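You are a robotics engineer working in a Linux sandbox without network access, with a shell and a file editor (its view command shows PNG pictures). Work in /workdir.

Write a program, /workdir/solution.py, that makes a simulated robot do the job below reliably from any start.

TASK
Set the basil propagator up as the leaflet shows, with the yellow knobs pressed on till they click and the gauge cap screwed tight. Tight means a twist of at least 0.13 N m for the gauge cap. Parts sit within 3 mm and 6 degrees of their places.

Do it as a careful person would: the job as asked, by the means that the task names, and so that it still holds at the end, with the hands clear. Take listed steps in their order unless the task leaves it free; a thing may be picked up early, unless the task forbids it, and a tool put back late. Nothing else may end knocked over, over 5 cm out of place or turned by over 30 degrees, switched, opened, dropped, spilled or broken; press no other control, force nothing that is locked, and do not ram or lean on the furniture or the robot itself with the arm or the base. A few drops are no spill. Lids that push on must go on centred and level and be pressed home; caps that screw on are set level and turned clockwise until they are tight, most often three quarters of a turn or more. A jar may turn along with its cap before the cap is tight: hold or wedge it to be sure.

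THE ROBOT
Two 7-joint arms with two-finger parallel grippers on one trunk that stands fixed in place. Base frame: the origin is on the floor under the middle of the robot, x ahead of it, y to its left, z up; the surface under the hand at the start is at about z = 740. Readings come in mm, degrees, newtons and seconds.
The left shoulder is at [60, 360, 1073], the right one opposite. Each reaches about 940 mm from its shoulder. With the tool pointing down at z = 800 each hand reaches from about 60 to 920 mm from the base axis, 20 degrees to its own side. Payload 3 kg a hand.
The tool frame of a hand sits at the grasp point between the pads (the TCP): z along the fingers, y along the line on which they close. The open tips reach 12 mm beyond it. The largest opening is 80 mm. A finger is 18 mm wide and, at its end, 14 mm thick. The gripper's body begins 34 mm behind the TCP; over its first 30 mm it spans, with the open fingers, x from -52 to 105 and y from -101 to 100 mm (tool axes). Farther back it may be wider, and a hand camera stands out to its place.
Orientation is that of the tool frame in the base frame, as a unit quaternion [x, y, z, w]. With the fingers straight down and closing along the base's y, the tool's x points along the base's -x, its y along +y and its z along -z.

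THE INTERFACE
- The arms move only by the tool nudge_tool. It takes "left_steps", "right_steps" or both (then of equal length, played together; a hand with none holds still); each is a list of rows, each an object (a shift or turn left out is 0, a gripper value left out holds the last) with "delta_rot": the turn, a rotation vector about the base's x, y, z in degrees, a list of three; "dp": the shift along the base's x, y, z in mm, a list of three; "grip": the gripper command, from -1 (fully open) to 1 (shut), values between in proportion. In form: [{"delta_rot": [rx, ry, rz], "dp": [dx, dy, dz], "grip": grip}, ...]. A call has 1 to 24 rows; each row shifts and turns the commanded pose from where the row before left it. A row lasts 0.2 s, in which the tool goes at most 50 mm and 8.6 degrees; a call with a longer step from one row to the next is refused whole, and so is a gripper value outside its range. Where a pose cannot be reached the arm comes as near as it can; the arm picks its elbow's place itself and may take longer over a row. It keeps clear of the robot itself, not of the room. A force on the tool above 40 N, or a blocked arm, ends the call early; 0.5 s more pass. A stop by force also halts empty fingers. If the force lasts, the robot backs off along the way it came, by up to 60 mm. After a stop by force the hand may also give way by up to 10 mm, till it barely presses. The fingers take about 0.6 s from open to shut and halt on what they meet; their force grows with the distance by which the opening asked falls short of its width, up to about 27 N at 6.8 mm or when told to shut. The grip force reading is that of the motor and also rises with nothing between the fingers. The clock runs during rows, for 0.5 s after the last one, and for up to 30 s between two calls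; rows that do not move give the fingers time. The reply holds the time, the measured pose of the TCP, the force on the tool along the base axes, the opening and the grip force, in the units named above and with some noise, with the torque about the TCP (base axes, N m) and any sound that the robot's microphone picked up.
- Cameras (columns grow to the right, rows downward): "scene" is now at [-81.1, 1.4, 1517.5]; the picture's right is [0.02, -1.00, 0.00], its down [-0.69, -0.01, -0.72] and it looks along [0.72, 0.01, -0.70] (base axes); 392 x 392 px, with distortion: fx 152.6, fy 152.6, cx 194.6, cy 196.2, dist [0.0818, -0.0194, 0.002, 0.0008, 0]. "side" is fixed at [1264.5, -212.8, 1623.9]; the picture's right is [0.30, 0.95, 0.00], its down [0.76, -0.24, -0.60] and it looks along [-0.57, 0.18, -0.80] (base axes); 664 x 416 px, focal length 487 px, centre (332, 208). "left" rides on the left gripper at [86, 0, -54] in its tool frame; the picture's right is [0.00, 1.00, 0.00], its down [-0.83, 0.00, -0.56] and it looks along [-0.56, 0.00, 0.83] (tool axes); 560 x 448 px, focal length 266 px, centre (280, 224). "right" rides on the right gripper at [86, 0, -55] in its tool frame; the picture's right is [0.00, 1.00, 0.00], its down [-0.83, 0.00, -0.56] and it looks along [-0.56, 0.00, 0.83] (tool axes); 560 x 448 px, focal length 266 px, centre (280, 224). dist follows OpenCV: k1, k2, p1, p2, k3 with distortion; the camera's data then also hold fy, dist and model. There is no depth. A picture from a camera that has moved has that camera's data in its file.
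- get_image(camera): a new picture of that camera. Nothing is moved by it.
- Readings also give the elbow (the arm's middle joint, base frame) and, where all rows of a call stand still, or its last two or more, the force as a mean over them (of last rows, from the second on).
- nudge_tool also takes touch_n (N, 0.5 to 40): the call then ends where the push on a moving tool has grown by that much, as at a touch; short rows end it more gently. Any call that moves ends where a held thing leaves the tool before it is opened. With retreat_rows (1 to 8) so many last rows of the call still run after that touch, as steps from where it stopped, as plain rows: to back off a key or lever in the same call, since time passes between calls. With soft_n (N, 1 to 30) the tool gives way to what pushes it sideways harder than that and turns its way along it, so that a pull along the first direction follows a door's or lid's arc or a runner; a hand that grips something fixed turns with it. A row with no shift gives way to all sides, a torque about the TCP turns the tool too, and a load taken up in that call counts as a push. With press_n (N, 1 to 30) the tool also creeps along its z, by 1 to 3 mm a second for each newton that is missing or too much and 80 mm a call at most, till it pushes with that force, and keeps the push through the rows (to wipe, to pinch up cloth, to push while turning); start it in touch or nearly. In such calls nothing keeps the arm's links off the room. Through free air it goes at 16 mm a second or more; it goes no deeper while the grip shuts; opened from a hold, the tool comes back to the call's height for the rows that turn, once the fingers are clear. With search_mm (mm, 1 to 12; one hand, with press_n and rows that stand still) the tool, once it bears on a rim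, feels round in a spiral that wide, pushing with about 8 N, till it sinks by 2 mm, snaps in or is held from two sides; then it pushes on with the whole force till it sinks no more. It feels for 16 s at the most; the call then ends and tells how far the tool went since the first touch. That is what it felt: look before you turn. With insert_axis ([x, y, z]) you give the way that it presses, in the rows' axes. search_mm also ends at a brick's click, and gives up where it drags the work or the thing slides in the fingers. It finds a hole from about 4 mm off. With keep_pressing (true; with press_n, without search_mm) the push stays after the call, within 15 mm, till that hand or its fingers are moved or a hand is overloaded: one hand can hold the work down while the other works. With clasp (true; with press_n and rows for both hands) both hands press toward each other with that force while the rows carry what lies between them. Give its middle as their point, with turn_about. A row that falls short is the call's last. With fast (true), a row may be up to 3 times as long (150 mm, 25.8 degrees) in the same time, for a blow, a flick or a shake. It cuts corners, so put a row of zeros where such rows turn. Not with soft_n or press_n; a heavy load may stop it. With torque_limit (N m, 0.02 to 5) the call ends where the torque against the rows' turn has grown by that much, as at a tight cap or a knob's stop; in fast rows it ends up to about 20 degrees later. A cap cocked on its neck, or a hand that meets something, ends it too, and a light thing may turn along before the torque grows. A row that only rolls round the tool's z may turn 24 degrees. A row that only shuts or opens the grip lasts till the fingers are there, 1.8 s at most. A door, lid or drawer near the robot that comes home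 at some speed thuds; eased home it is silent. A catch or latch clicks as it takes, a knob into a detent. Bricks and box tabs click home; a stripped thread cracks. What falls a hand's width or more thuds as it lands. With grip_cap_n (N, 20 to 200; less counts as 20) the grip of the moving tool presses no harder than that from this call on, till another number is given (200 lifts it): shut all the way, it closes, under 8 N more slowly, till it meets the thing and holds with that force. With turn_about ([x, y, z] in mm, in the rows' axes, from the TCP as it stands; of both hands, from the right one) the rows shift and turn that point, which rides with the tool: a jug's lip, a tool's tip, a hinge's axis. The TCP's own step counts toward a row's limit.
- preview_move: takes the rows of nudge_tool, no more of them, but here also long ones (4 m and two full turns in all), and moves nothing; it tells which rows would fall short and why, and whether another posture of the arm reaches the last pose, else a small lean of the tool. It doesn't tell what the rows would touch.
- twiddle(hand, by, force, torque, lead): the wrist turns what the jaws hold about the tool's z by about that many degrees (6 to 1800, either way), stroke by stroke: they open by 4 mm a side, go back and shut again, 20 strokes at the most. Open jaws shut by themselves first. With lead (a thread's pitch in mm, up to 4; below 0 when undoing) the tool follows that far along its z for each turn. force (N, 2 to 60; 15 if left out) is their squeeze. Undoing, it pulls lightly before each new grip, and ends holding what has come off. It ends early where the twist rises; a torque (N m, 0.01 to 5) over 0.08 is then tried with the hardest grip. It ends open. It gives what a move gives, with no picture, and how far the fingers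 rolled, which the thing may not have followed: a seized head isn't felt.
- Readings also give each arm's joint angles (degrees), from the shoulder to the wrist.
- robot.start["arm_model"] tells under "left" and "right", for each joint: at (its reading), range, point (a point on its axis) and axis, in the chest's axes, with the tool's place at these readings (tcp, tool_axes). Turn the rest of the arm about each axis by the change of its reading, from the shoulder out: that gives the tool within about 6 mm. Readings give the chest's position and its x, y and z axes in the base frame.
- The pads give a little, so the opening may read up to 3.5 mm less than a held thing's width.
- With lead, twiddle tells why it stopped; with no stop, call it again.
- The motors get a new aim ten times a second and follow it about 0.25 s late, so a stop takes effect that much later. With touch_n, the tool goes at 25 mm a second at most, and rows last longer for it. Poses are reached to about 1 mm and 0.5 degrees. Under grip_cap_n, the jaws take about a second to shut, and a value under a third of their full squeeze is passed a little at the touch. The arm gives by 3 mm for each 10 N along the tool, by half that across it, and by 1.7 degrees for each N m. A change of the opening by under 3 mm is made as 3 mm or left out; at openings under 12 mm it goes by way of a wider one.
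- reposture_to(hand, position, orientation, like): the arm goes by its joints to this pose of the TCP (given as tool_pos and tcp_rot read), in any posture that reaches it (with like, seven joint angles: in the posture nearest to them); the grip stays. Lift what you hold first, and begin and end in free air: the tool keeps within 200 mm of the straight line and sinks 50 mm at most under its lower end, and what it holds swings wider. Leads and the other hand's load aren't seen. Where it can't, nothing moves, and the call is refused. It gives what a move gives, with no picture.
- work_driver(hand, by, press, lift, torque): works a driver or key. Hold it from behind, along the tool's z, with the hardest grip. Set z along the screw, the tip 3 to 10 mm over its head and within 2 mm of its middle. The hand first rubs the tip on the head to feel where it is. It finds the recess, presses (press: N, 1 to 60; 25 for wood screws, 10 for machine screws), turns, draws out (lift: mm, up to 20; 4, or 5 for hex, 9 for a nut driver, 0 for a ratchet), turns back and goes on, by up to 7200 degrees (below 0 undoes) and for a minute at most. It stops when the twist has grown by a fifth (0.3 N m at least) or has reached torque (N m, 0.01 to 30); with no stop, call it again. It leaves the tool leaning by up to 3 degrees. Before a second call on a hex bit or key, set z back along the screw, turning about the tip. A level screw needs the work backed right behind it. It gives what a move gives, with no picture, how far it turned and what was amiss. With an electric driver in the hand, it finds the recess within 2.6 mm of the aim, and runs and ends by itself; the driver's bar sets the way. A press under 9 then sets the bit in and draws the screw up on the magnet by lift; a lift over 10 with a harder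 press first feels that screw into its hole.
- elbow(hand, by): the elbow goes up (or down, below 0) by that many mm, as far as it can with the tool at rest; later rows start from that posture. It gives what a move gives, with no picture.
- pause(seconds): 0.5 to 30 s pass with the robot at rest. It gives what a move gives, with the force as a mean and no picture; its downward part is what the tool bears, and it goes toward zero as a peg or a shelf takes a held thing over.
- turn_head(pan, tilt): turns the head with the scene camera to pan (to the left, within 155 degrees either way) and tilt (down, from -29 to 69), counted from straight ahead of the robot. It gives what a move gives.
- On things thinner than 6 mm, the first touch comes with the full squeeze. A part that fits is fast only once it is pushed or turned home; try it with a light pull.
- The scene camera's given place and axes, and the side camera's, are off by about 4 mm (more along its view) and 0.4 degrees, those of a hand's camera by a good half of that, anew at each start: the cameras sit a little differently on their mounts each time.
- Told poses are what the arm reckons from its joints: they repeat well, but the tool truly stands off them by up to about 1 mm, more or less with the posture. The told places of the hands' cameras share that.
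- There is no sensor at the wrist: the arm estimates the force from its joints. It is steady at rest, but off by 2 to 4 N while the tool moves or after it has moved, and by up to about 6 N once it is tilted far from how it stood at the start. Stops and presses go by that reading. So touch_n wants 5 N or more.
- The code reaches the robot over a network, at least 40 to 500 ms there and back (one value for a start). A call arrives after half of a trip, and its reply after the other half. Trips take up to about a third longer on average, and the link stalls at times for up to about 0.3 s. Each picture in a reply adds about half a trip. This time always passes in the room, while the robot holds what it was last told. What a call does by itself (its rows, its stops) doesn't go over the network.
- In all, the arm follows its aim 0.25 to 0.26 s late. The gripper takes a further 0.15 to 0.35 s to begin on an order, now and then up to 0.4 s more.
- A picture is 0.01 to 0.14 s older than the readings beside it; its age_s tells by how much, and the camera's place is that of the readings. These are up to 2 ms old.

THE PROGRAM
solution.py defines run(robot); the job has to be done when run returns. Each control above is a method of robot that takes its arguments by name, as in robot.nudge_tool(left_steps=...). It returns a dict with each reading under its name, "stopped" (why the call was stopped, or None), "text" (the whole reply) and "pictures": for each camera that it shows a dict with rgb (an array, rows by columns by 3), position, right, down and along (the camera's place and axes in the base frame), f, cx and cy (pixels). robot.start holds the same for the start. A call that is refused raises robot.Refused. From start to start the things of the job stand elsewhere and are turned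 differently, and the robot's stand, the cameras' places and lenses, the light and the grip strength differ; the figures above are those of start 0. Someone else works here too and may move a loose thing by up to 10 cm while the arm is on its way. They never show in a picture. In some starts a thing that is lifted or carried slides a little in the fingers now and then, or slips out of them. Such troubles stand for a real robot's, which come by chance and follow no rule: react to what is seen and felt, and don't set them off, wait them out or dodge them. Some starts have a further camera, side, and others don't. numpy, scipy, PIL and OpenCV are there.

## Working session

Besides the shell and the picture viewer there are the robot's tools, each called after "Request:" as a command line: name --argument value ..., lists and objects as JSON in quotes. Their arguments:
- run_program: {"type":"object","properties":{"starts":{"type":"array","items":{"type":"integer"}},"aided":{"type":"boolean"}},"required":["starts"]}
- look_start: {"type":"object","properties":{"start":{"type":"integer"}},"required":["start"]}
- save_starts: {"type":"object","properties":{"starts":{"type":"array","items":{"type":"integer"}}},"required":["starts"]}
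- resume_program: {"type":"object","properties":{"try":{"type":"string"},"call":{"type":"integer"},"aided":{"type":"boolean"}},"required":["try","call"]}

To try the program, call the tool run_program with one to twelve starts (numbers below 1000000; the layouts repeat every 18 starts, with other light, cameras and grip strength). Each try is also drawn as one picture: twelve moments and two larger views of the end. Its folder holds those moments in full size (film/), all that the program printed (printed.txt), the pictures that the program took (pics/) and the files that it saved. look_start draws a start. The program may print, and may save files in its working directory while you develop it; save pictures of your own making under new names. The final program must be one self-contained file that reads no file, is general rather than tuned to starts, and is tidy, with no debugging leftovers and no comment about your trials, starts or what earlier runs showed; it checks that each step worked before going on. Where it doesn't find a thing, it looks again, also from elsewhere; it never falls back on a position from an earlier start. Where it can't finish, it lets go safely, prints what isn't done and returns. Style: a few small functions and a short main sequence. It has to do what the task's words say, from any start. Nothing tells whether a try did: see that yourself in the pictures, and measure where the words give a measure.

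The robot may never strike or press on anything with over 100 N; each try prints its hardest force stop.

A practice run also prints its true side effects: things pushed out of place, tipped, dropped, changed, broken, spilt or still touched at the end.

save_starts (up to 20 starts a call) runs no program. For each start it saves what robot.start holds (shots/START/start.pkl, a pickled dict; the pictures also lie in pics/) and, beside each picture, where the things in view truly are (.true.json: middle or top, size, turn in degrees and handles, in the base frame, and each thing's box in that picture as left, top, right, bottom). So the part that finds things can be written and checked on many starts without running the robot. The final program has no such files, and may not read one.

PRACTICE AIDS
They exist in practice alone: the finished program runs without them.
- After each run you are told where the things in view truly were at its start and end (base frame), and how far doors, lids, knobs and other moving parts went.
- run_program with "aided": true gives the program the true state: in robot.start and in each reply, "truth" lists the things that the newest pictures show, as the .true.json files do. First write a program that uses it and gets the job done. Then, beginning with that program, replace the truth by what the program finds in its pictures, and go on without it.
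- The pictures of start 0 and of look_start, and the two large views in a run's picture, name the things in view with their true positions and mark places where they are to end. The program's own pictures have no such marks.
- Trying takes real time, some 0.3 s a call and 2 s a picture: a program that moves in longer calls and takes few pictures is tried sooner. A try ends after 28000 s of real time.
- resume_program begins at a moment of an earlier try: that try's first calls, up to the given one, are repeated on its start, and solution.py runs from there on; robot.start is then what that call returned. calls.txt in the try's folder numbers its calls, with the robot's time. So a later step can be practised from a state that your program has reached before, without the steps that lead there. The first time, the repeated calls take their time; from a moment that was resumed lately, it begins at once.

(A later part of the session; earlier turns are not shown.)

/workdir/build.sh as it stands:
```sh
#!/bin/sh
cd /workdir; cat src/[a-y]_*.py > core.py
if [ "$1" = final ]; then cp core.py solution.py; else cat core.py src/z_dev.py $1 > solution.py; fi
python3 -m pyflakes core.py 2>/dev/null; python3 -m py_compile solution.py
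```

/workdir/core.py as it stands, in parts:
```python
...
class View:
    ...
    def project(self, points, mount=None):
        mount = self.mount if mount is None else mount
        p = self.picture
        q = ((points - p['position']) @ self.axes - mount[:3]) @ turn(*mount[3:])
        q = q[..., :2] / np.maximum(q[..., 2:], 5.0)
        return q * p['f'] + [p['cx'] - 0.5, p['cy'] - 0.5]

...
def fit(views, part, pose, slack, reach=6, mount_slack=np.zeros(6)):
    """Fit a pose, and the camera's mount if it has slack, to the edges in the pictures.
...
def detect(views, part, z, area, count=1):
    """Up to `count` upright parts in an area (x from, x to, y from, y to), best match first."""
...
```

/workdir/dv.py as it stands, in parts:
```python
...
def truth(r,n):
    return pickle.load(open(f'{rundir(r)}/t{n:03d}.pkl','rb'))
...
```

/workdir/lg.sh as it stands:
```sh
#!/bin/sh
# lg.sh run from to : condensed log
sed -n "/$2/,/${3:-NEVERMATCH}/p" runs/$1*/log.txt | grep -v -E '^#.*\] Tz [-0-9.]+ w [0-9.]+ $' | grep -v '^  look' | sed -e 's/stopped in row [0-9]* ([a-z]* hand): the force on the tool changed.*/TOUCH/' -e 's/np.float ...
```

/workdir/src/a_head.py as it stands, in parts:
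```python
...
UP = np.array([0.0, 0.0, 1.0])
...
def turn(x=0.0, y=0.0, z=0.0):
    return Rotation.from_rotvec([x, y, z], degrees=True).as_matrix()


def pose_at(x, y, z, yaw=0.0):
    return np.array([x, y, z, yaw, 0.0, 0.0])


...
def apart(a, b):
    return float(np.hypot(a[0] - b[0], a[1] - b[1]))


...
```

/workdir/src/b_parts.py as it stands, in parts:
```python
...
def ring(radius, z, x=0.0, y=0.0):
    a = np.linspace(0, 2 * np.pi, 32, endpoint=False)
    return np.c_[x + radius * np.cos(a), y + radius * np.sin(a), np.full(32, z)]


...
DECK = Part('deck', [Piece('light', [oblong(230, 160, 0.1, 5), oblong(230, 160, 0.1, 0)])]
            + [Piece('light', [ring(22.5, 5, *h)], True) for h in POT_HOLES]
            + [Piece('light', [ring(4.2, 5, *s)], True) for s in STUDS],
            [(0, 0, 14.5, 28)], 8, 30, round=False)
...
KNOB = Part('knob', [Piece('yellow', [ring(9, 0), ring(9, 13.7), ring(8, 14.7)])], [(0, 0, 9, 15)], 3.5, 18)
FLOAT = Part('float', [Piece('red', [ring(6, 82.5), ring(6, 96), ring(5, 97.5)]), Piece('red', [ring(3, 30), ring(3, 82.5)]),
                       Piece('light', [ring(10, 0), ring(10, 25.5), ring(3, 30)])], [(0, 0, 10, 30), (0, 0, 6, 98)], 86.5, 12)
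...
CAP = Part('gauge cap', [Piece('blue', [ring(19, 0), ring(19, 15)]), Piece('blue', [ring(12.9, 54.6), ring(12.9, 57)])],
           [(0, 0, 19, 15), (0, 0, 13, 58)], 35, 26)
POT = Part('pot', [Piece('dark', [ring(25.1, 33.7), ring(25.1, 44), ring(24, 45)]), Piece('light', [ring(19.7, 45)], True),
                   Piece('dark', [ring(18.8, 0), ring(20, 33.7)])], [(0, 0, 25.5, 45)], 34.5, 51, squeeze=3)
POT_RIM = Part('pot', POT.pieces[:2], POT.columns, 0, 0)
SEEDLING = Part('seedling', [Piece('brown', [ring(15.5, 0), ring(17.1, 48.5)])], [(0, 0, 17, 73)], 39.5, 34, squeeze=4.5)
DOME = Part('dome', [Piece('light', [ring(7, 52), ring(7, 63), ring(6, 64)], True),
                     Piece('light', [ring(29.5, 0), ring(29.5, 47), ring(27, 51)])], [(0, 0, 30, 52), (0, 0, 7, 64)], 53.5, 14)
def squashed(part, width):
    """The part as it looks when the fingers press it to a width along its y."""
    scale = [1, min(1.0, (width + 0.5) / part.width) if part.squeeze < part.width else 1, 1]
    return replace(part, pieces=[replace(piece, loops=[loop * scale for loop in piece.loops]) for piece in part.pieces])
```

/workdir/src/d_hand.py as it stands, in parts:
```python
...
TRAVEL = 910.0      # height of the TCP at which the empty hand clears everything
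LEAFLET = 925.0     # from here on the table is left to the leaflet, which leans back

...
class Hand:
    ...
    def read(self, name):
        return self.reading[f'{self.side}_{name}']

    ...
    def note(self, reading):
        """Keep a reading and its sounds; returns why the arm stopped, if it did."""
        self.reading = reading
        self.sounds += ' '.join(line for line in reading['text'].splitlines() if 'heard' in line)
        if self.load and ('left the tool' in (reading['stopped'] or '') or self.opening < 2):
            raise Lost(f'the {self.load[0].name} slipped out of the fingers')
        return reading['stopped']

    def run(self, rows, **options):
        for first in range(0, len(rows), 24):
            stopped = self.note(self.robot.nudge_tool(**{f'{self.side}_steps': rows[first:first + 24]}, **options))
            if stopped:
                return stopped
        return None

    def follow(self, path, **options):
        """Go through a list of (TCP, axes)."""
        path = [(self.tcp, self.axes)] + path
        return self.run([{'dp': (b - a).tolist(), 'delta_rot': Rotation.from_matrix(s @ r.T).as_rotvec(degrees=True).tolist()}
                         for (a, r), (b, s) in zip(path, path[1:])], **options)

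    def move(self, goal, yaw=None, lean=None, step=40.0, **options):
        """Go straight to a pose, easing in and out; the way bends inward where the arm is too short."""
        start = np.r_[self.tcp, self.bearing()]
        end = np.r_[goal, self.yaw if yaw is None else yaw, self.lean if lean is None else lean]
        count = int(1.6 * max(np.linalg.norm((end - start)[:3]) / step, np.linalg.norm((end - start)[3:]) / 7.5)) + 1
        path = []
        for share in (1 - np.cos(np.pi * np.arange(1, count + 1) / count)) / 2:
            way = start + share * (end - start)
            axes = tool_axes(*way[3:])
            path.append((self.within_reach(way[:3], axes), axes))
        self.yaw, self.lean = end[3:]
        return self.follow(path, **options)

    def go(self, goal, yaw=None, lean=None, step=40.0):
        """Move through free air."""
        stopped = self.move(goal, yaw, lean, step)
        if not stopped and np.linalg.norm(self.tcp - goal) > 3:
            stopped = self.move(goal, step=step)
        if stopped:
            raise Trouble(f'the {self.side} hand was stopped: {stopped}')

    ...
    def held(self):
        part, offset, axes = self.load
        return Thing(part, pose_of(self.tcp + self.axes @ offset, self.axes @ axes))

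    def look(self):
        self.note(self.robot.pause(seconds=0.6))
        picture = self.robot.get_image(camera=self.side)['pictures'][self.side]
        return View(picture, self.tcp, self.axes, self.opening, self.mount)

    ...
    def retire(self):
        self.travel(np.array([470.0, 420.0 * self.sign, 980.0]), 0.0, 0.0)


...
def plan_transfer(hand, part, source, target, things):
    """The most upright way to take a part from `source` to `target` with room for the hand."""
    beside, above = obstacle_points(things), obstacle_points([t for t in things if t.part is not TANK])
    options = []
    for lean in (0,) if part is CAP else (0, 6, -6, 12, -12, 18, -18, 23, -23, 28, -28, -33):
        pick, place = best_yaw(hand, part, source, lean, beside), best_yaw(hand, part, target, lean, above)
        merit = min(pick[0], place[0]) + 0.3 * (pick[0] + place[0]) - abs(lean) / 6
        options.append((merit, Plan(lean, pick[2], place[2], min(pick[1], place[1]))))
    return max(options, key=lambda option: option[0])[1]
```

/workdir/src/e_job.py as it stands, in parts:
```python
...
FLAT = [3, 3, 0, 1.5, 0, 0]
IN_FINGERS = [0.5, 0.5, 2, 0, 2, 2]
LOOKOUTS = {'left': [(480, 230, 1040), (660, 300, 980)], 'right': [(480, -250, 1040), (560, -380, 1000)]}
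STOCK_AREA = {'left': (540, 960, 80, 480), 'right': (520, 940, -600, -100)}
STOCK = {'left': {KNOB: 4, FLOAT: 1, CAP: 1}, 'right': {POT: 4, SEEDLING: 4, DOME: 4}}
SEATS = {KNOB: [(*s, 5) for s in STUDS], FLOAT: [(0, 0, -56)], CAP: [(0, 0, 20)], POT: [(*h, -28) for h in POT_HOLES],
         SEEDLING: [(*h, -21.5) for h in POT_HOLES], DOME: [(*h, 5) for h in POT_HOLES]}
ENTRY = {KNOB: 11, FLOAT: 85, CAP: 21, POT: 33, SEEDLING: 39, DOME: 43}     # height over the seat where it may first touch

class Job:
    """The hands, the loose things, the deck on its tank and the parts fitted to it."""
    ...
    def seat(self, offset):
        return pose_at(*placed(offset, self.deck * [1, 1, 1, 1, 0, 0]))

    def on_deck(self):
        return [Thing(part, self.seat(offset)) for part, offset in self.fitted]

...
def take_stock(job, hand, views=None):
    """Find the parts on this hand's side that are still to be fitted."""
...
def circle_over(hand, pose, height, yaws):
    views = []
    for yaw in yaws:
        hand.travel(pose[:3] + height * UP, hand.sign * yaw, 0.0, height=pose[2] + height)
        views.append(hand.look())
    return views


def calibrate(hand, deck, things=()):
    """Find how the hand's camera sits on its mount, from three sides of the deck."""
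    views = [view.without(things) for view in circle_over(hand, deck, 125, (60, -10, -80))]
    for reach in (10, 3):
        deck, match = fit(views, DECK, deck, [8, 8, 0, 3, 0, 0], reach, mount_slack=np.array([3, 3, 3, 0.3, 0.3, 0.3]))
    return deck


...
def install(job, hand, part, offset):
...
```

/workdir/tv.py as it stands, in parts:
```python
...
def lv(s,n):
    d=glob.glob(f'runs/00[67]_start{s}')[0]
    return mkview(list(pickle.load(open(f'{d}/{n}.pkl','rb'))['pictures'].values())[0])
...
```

```bash
cd /workdir; python3 - <<'E'
p='src/b_parts.py'; s=open(p).read()
s=s.replace("34.5, 51, squeeze=3)","34.5, 51, squeeze=6)")
s=s.replace("[ring(15.5, 0), ring(17.1, 48.5)])], [(0, 0, 17, 73)], 39.5, 34, squeeze=4.5)","[ring(15.5, 2), ring(17.1, 50.3)])], [(0, 0, 17, 73)], 41, 34, squeeze=8)")
open(p,'w').write(s)
p='src/e_job.py'; s=open(p).read()
s=s.replace("(*h, -21.5)","(*h, -23)").replace("SEEDLING: 39","SEEDLING: 40").replace("CAP: [(0, 0, 20)]","CAP: [(0, 0, 22)]").replace("CAP: 21,","CAP: 19,")
open(p,'w').write(s)
p='src/d_hand.py'; s=open(p).read()
s=s.replace('''        if self.load and ('left the tool' in (reading['stopped'] or '') or self.opening < 2):
            raise''','''        if self.load and (self.opening < 2 or SLIP in (reading['stopped'] or '') and not self.sees_load()):
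            raise''')
s=s.replace('''        self.yaw, self.lean = end[3:]
        return self.follow(path, **options)
''','''        self.yaw, self.lean = end[3:]
        stopped = self.follow(path, **options)
        return self.move(goal, step=step, **options) if stopped and SLIP in stopped else stopped
''')
s=s.replace('''    def look(self):''','''    def sees_load(self):
        """Whether the part is still in the fingers; the light grip on a soft one may pass for a slip."""
        return fit([self.look()], squashed(self.held.part, self.opening), self.held.pose, IN_FINGERS)[1] > 0.35

    def look(self):''')
s=s.replace('''LEAFLET = 925.0 ''','''IN_FINGERS = [0.5, 0.5, 2, 0, 2, 2]
SLIP = 'left the tool'
LEAFLET = 925.0 ''')
s=s.replace("(0,) if part is CAP else ","")
open(p,'w').write(s)
p='src/e_job.py'; s=open(p).read()
s=s.replace("IN_FINGERS = [0.5, 0.5, 2, 0, 2, 2]\n","")
open(p,'w').write(s)
E
grep -n "look 70" -B3 -A4 runs/014*/log.txt | cut -c1-140; wc -l runs/014*/calls.txt; tail -22 runs/014*/calls.txt | head -8; grep "fit deck" runs/014*/log.txt | tail -1
cat > x/e3.py <<'E'
def _run(robot):
    job = Job(robot); left, right = job.left, job.right
    job.deck = pose_at(632.3, -93.6, 800, 90)
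    for lim in (0.05, 0.1, 0.15, 0.2, 0.1, 0.15):
        left.run([{'delta_rot': [0, 0, 1]}] * 8)
        left.run([{'delta_rot': [0, 0, -1]}] * 24, torque_limit=lim)
    order = lambda part: sorted(SEATS[part], key=lambda o: -apart(job.seat(o), right.shoulder))
    job.fitted = [(p, o) for p in (KNOB, FLOAT, CAP, POT) for o in SEATS[p]] + [(SEEDLING, o) for o in order(SEEDLING)[:3]]
    right.go(right.tcp + 40 * UP)
    job.deck = calibrate(right, job.deck, job.on_deck())
    take_stock(job, right)
    install(job, right, SEEDLING, order(SEEDLING)[3])
    for offset in order(DOME):
        install(job, right, DOME, offset)
    circle_over(right, job.deck, 160, (0, -80))
    right.retire()
E
./build.sh x/e3.py
```

```text
385-  look 69 right tcp [592.1 -41.2 830. ] yaw 1 lean 0 w 29.9
386-#347 843.8 nudge r n1  [592.2, -41.2, 830.0] F [-1.5, 2.5, 0.0] Tz 0.14 w 42.8 
387-#348 845.1 nudge r n4  [591.6, -41.6, 875.5] F [0.7, 0.9, -1.1] Tz 0.05 w 42.8 
388:  look 70 right tcp [591.7 -41.8 875.3] yaw 1 lean 0 w 42.8
389-  fit deck v[70] -> [633.5 -93.1 800.7  90.8   0.    0. ] d [ 1.2 -0.1  0.3  0.8  0.   0. ] m 0.72 
390-  fit seedling v[70] -> [591.2 -41.4 777.9   0.    0.    0. ] d [-0.5 -0.7 -1.3  0.   0.   0. ] m 0.29 
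391-INSTALL seedling (-53, 41, -21.5) [ 0.  -3.2 21.8  1. ] [ 779.1 -399.9  744.     0.     0.     0. ]
392-#351 847.5 nudge r n1  [591.7, -41.8, 875.3] F [0.6, 1.0, -1.1] Tz 0.05 w 42.8 
607 runs/014_start9/calls.txt
586 841.7 s pause
587 841.8 s get_image
588 843.8 s nudge_tool
589 845.1 s nudge_tool
590 846.3 s pause
591 846.4 s get_image
592 847.5 s nudge_tool
593 848.4 s nudge_tool
  fit deck v[70] -> [633.5 -93.1 800.7  90.8   0.    0. ] d [ 1.2 -0.1  0.3  0.8  0.   0. ] m 0.72 
```

Request:
resume_program --try "014_start9" --call 591 --aided true

```text
start 9: the program ran to its end; ended at 1124 s after 185 calls; force stops 0; side effects: herb knob0 on the floor; picture: runs/015_start9/film.png
truly, at the start (base frame, mm): propagator tank middle [761.0, -92.0, 778.0], turned -162.0 degrees; planting deck middle [653.0, 192.0, 758.0], turned -88.0 degrees; level float middle [831.0, 248.0, 796.0], turned -88.0 degrees; seedling pot middle [625.0, -309.0, 766.0], turned -94.0 degrees; basil seedling middle [620.0, -391.0, 780.0], turned 176.0 degrees; clear dome middle [615.0, -476.0, 776.0], turned -94.0 degrees; seedling pot middle [703.0, -314.0, 766.0], turned -94.0 degrees; basil seedling middle [698.0, -396.0, 780.0], turned -149.0 degrees; clear dome middle [692.0, -481.0, 776.0], turned -94.0 degrees; seedling pot middle [781.0, -319.0, 766.0], turned -94.0 degrees; basil seedling middle [776.0, -401.0, 780.0], turned -114.0 degrees; clear dome middle [770.0, -485.0, 776.0], turned -94.0 degrees; seedling pot middle [858.0, -324.0, 766.0], turned -94.0 degrees; basil seedling middle [853.0, -405.0, 780.0], turned -79.0 degrees; clear dome middle [848.0, -490.0, 776.0], turned -94.0 degrees; locking knob middle [908.0, 258.0, 747.0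], turned 150.0 degrees
truly, at the end (base frame, mm): propagator tank middle [631.0, -94.0, 778.0], turned -90.0 degrees; planting deck middle [632.0, -94.0, 814.0], turned -90.0 degrees; level float middle [630.0, -93.0, 793.0], turned -118.0 degrees; seedling pot middle [673.0, -41.0, 794.0], turned -31.0 degrees; basil seedling middle [674.0, -42.0, 811.0], turned -153.0 degrees; clear dome middle [674.0, -149.0, 838.0], turned -62.0 degrees; seedling pot middle [592.0, -42.0, 794.0], turned -26.0 degrees; basil seedling middle [591.0, -42.0, 811.0], turned -144.0 degrees; clear dome middle [673.0, -41.0, 838.0], turned -55.0 degrees; seedling pot middle [592.0, -147.0, 794.0], turned -85.0 degrees; basil seedling middle [590.0, -147.0, 811.0], turned -88.0 degrees; clear dome middle [592.0, -42.0, 838.0], turned -53.0 degrees; seedling pot middle [673.0, -147.0, 794.0], turned -97.0 degrees; basil seedling middle [672.0, -147.0, 811.0], turned -86.0 degrees; clear dome middle [591.0, -147.0, 838.0], turned -62.0 degrees; locking knob middle [680.0, -215.0, 9.0], turned -161.0 degrees
```

```bash
cd /workdir; grep torque_limit runs/015*/log.txt | cut -c1-150;  ./lg.sh 015 'INSTALL seed' 'Traceback' 170 | sed -e "s/{'press_n.*}//"; python3 dv.py 015 3 0.8 6 7 8 10 13 14 15 17 19 33 38 42
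```

```text
#2 850.1 nudge l n24 {'torque_limit': 0.05} [470.0, 419.0, 980.8] F [0.0, 1.3, 0.9] Tz 0.0 w 35.0 stopped in row 6 (left hand): the torque grew by the
#4 857.7 nudge l n24 {'torque_limit': 0.1} [470.0, 418.9, 980.7] F [0.4, 0.7, -0.3] Tz 0.01 w 35.0 
#6 865.2 nudge l n24 {'torque_limit': 0.15} [470.2, 419.1, 980.6] F [0.2, 1.9, 0.9] Tz -0.06 w 35.0 
#8 872.7 nudge l n24 {'torque_limit': 0.2} [470.0, 418.9, 980.4] F [0.1, 1.5, -1.1] Tz -0.2 w 35.0 
#10 876.6 nudge l n24 {'torque_limit': 0.1} [470.2, 418.8, 980.5] F [-0.9, 0.6, -0.5] Tz 0.13 w 35.0 stopped in row 6 (left hand): the torque grew by 
#12 880.3 nudge l n24 {'torque_limit': 0.15} [470.1, 419.3, 980.5] F [0.3, 1.1, -0.8] Tz -0.09 w 35.0 stopped in row 4 (left hand): the torque grew by
INSTALL seedling (-53, 41, -23) [ 0. -3.2 21.9 1. ] [ 776.9 -399.9 744.]
 fit seedling v[6] -> [ 776.7 -399.7 744.] d [-0.2 0.2 0.] m 0.86 
 fit seedling v[6, 7] -> [ 776.8 -399.7 744.3] d [0.1 0. 0.3] m 0.83 
held [ 0.2 -0. 53.7] 27.5 4.5 short 0.6675357986370045
 fit seedling v[8] -> [ 776.7 -399.7 745.2 -3.2 -0.6 -2.1] d [-0.1 0. 0.8 0. -0.6 -2.1] m 1.00 
 fit seedling v[10] -> [ 592.2 -146.5 829.9 21.6 -0. -1.8] d [-0.2 0.4 0.7 0. -0.1 -1.6] m 0.66 
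in hand [ 0.1 0.4 -0.7] [-0.1 -1.6] 0.66
 fit deck v[9, 10] -> [632.5 -93.1 799.2 90.1 0. 0. ] d [-0.3 0.4 -0.8] m 0.99 
 fit pot v[9, 10] -> [ 591.7 -146.4 771.9] d [ 0.1 -0.3 0.7] m 0.98 
short [-0. 0.1 -0.3]
 fit deck v[12] -> [632.3 -92.8 799.5 90.1 0. 0. ] d [-0.2 0.3 0.3] m 0.97 
 fit seedling v[12] -> [ 592.7 -145.9 778.4] d [1.3 0. 1.9] m 0.14 
INSTALL dome (53, -41, 5) [ 0. -10.7 27.6 35.6] [ 693.6 -479.9 744.]
 fit dome v[13] -> [ 693.4 -480.4 744.] d [-0.2 -0.5 0.] m 0.80 
 fit dome v[13, 14] -> [ 693.7 -479.9 742.2] d [ 0.2 0.5 -1.8] m 0.79 
held [-0.3 0. 66. ] 12.9 26.3 short 0.31150901334865466
 fit dome v[15] -> [ 694.5 -479.6 742. -10.8 -0.1 0.8] d [ 0.8 0.6 -0.2 0. -0.1 0.8] m 0.73 
 fit dome v[17] -> [674.3 -39.4 859.2 27.6 -0.7 0.6] d [ 0.6 0.5 -0.6 0. -0.7 0.7] m 0.78 
in hand [-0.7 0.2 0.6] [-0.7 0.7] 0.78
 fit deck v[16, 17] -> [633.2 -93.4 800.3 90. 0. 0. ] d [ 0.9 -0.6 0.8 -0. 0. 0. ] m 1.00 
 fit pot v[16, 17] -> [673.3 -40.4 771.9] d [-0.9 -0. -0.4] m 0.97 
short [-0. 0.3 -1.1]
 fit deck v[19] -> [633.1 -93.3 800.2 90.1 0. 0. ] d [-0.2 0.1 -0. 0.1 0. 0. ] m 1.00 
 fit dome v[19] -> [674.3 -39.7 802.8] d [ 0.3 0.5 -2.4] m 0.87 
INSTALL dome (-53, -41, 5) [ 0. -11.7 19.2 17.3] [ 615.9 -475.1 744.]
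 fit dome v[20] -> [ 615.5 -475.4 744.] d [-0.4 -0.2 0.] m 0.74 
 fit dome v[20, 21] -> [ 615.6 -475. 742.2] d [ 0.2 0.4 -1.8] m 0.74 
held [ 0.5 0. 66.1] 12.9 25.8 short 0.14690837304533488
 fit dome v[22] -> [ 617. -474.2 741.8 -11.7 0. 0.9] d [ 1.1 -0.3 -0.4 0. 0. 0.9] m 0.74 
 fit dome v[24] -> [ 674.6 -146.2 859.2 19.5 -0.5 0.9] d [ 1.1 0.1 -0.8 0. -0.5 1. ] m 0.74 
in hand [-1. -0.2 0.8] [-0.5 1. ] 0.74
 fit deck v[23, 24] -> [632.8 -93.5 799.3 90.1 0. 0. ] d [-0.2 -0.2 -0.9 -0. 0. 0. ] m 1.00 
 fit pot v[23, 24] -> [ 673.2 -146.7 771.8] d [-0.7 -0.2 0.5] m 0.97 
short [ 0.2 -0.3 -0.3]
 fit deck v[26] -> [632.6 -93.6 799.5 90. 0. 0. ] d [-0.2 -0.1 0.2 -0. 0. 0. ] m 1.00 
 fit dome v[26] -> [ 675.7 -147.2 802.7] d [ 2.1 -0.7 -1.8] m 0.84 
INSTALL dome (53, 41, 5) [ 0. -9.9 31. 18.3] [ 770.9 -484.4 744.]
 fit dome v[27] -> [ 771.5 -484.8 744.] d [ 0.6 -0.4 0.] m 0.80 
 fit dome v[27, 28] -> [ 771.6 -484.5 742.3] d [ 0.2 0.3 -1.7] m 0.80 
held [ 0.4 0. 66.2] 12.6 26.5 short 0.7501518535036666
 fit dome v[29] -> [ 772.6 -484.2 741.7 -9.9 -0.2 0.7] d [ 1. 0.6 -0.6 0. -0.2 0.7] m 0.86 
 fit dome v[31] -> [592. -40.1 858.6 31.2 -0.9 1.2] d [ 0.6 0.6 -0.6 0. -0.9 0.9] m 0.72 
in hand [-0.8 0.3 0.6] [-0.9 0.9] 0.72
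 fit deck v[30, 31] -> [633. -93.4 799.9 90. 0. 0. ] d [ 0.4 0.1 0.3 -0. 0. 0. ] m 0.98 
 fit pot v[30, 31] -> [592.1 -41.3 772.4] d [ 0.1 -0.9 0.6] m 0.99 
short [ 0.3 -0.3 -0.6]
 fit deck v[33] -> [632.6 -93.1 799.9 90. 0. 0. ] d [-0.4 0.3 0.] m 1.00 
 fit dome v[33] -> [593.4 -40.3 802.6] d [ 1.9 -0.1 -2.3] m 0.68 
INSTALL dome (-53, 41, 5) [ 6. -9.3 21.9 35.5] [ 848.5 -488.7 744.]
 fit dome v[34] -> [ 849.4 -489.6 744.] d [ 0.9 -0.9 0.] m 0.77 
 fit dome v[34, 35] -> [ 849.6 -489.5 742.8] d [ 0.2 0.2 -1.2] m 0.81 
held [ 6.2 0. 66. ] 12.6 25.9 short -0.3527953637783412
 fit dome v[36] -> [ 850.5 -488.9 742.1 -9.3 -0.2 0.7] d [ 0.8 0.1 -0.7 0. -0.2 0.7] m 0.89 
 fit dome v[38] -> [ 592.3 -146.1 858.7 21.8 -1.5 0.8] d [ 0.8 0.2 -1. 0. -1.2 1.3] m 0.77 
in hand [-0.7 -0.1 1. ] [-1.2 1.3] 0.77
 fit deck v[37, 38] -> [632.8 -93.5 799.3 90. 0. 0. ] d [ 0.2 -0.4 -0.5 -0. 0. 0. ] m 0.99 
 fit pot v[37, 38] -> [ 591.9 -146.8 772.2] d [ 0.1 -0.3 0.9] m 0.96 
short [ 0.2 -0.2 0.5]
 fit deck v[40] -> [632.5 -93.2 799.5 90. 0. 0. ] d [-0.3 0.3 0.2] m 0.96 
 fit dome v[40] -> [ 592.9 -146.1 803.] d [ 1.4 0.2 -1.6] m 0.79 
```

View /workdir/v/m.png

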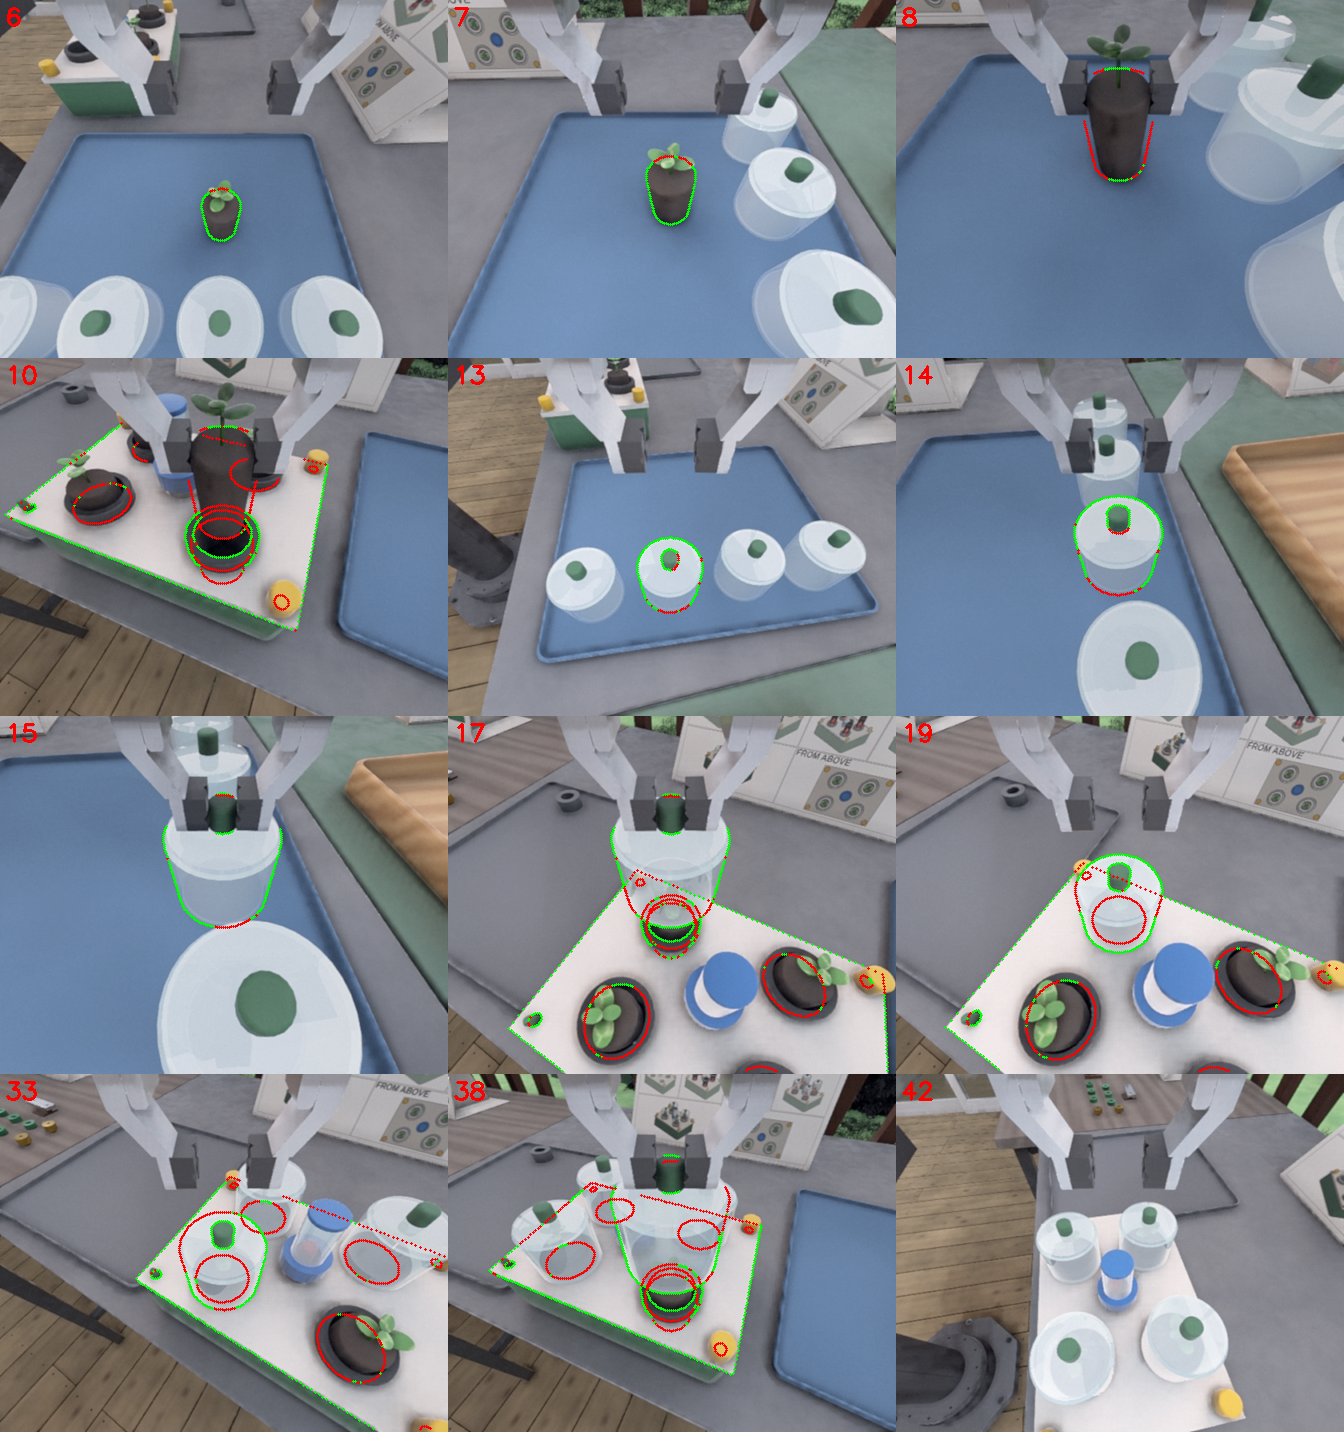

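```bash
cd /workdir; python3 - <<'E'
from dv import *
for n in range(22,43):
    T=truth('015',n)
    T=T['things'] if isinstance(T,dict) else T
    print(n,[(t['centre'],t['tilt']) for t in T if ('dome' in t['name'] and t['centre'][1]>-200) or 'deck' in t['name']])
E
```

```text
22 [([632.0, -94.0, 814.0], 0), ([673.0, -41.0, 838.0], 0)]
23 [([632.0, -94.0, 814.0], 0), ([673.0, -146.0, 932.0], 0), ([673.0, -41.0, 838.0], 0)]
24 [([632.0, -94.0, 814.0], 0), ([673.0, -147.0, 894.0], 0), ([673.0, -41.0, 838.0], 0)]
25 [([632.0, -94.0, 814.0], 0), ([673.0, -148.0, 838.0], 0), ([673.0, -41.0, 838.0], 0)]
26 [([632.0, -94.0, 814.0], 0), ([674.0, -149.0, 838.0], 0), ([673.0, -41.0, 838.0], 0)]
27 [([632.0, -94.0, 814.0], 0), ([674.0, -149.0, 838.0], 0), ([673.0, -41.0, 838.0], 0)]
28 [([632.0, -94.0, 814.0], 0), ([674.0, -149.0, 838.0], 0), ([673.0, -41.0, 838.0], 0)]
29 [([632.0, -94.0, 814.0], 0), ([674.0, -149.0, 838.0], 0), ([673.0, -41.0, 838.0], 0)]
30 [([632.0, -94.0, 814.0], 0), ([674.0, -149.0, 838.0], 0), ([673.0, -41.0, 838.0], 0), ([591.0, -42.0, 931.0], 0)]
31 [([632.0, -94.0, 814.0], 0), ([674.0, -149.0, 838.0], 0), ([673.0, -41.0, 838.0], 0), ([591.0, -42.0, 893.0], 0)]
32 [([632.0, -94.0, 814.0], 0), ([674.0, -149.0, 838.0], 0), ([673.0, -41.0, 838.0], 0), ([592.0, -42.0, 838.0], 0)]
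33 [([632.0, -94.0, 814.0], 0), ([674.0, -149.0, 838.0], 0), ([673.0, -41.0, 838.0], 0), ([592.0, -42.0, 838.0], 0)]
34 [([632.0, -94.0, 814.0], 0), ([674.0, -149.0, 838.0], 0), ([673.0, -41.0, 838.0], 0), ([592.0, -42.0, 838.0], 0)]
35 [([632.0, -94.0, 814.0], 0), ([674.0, -149.0, 838.0], 0), ([673.0, -41.0, 838.0], 0), ([592.0, -42.0, 838.0], 0)]
36 [([632.0, -94.0, 814.0], 0), ([674.0, -149.0, 838.0], 0), ([673.0, -41.0, 838.0], 0), ([592.0, -42.0, 838.0], 0)]
37 [([632.0, -94.0, 814.0], 0), ([674.0, -149.0, 838.0], 0), ([673.0, -41.0, 838.0], 0), ([592.0, -42.0, 838.0], 0), ([590.0, -147.0, 931.0], 0)]
38 [([632.0, -94.0, 814.0], 0), ([674.0, -149.0, 838.0], 0), ([673.0, -41.0, 838.0], 0), ([592.0, -42.0, 838.0], 0), ([591.0, -147.0, 893.0], 0)]
39 [([632.0, -94.0, 814.0], 0), ([674.0, -149.0, 838.0], 0), ([673.0, -41.0, 838.0], 0), ([592.0, -42.0, 838.0], 0), ([591.0, -147.0, 838.0], 0)]
40 [([632.0, -94.0, 814.0], 0), ([674.0, -149.0, 838.0], 0), ([673.0, -41.0, 838.0], 0), ([592.0, -42.0, 838.0], 0), ([591.0, -147.0, 838.0], 0)]
41 [([632.0, -94.0, 814.0], 0), ([674.0, -149.0, 838.0], 0), ([673.0, -41.0, 838.0], 0), ([592.0, -42.0, 838.0], 0), ([591.0, -147.0, 838.0], 0)]
42 [([632.0, -94.0, 814.0], 0), ([674.0, -149.0, 838.0], 0), ([673.0, -41.0, 838.0], 0), ([592.0, -42.0, 838.0], 0), ([591.0, -147.0, 838.0], 0)]
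```

```bash
cd /workdir; python3 - <<'E'
from tv import *
ims=[]
for s in (100,101,102,103,104,105,106,107,108,109,110,111,112,113,114,115,116,117):
    v0,v1=lv(s,'L0'),lv(s,'L1')
    d=detect([v0],DECK,744,(560,820,100,420))[0][0]
    xs,ys=np.meshgrid(np.arange(290,-150,-1.5),np.arange(200,-200,-1.5),indexing='ij')
    P=np.stack([xs,ys,np.full_like(xs,8)],-1)@turn(z=d[3]-90).T+d[:3]
    ims2=[cv2.remap(v.picture['rgb'][:,:,::-1].copy(),v.project(P).astype(np.float32),None,cv2.INTER_LINEAR) for v in (v0,v1)]
    im=np.vstack([ims2[1][:130],ims2[0][130:]])
    im=np.clip(im*(130/np.median(im)),0,255).astype(np.uint8)
    for x in (215,-110):
        for y in (138,-138): cv2.drawMarker(im,(int((200-y)/1.5),int((290-x)/1.5)),(0,0,255),0,14)
    cv2.putText(im,str(s%18),(5,20),0,0.7,(0,255,255),2)
    ims.append(im)
cv2.imwrite('v/m.png',np.vstack([np.hstack(ims[i:i+6]) for i in range(0,len(ims),6)]))
E
```

```text
(no output)
```

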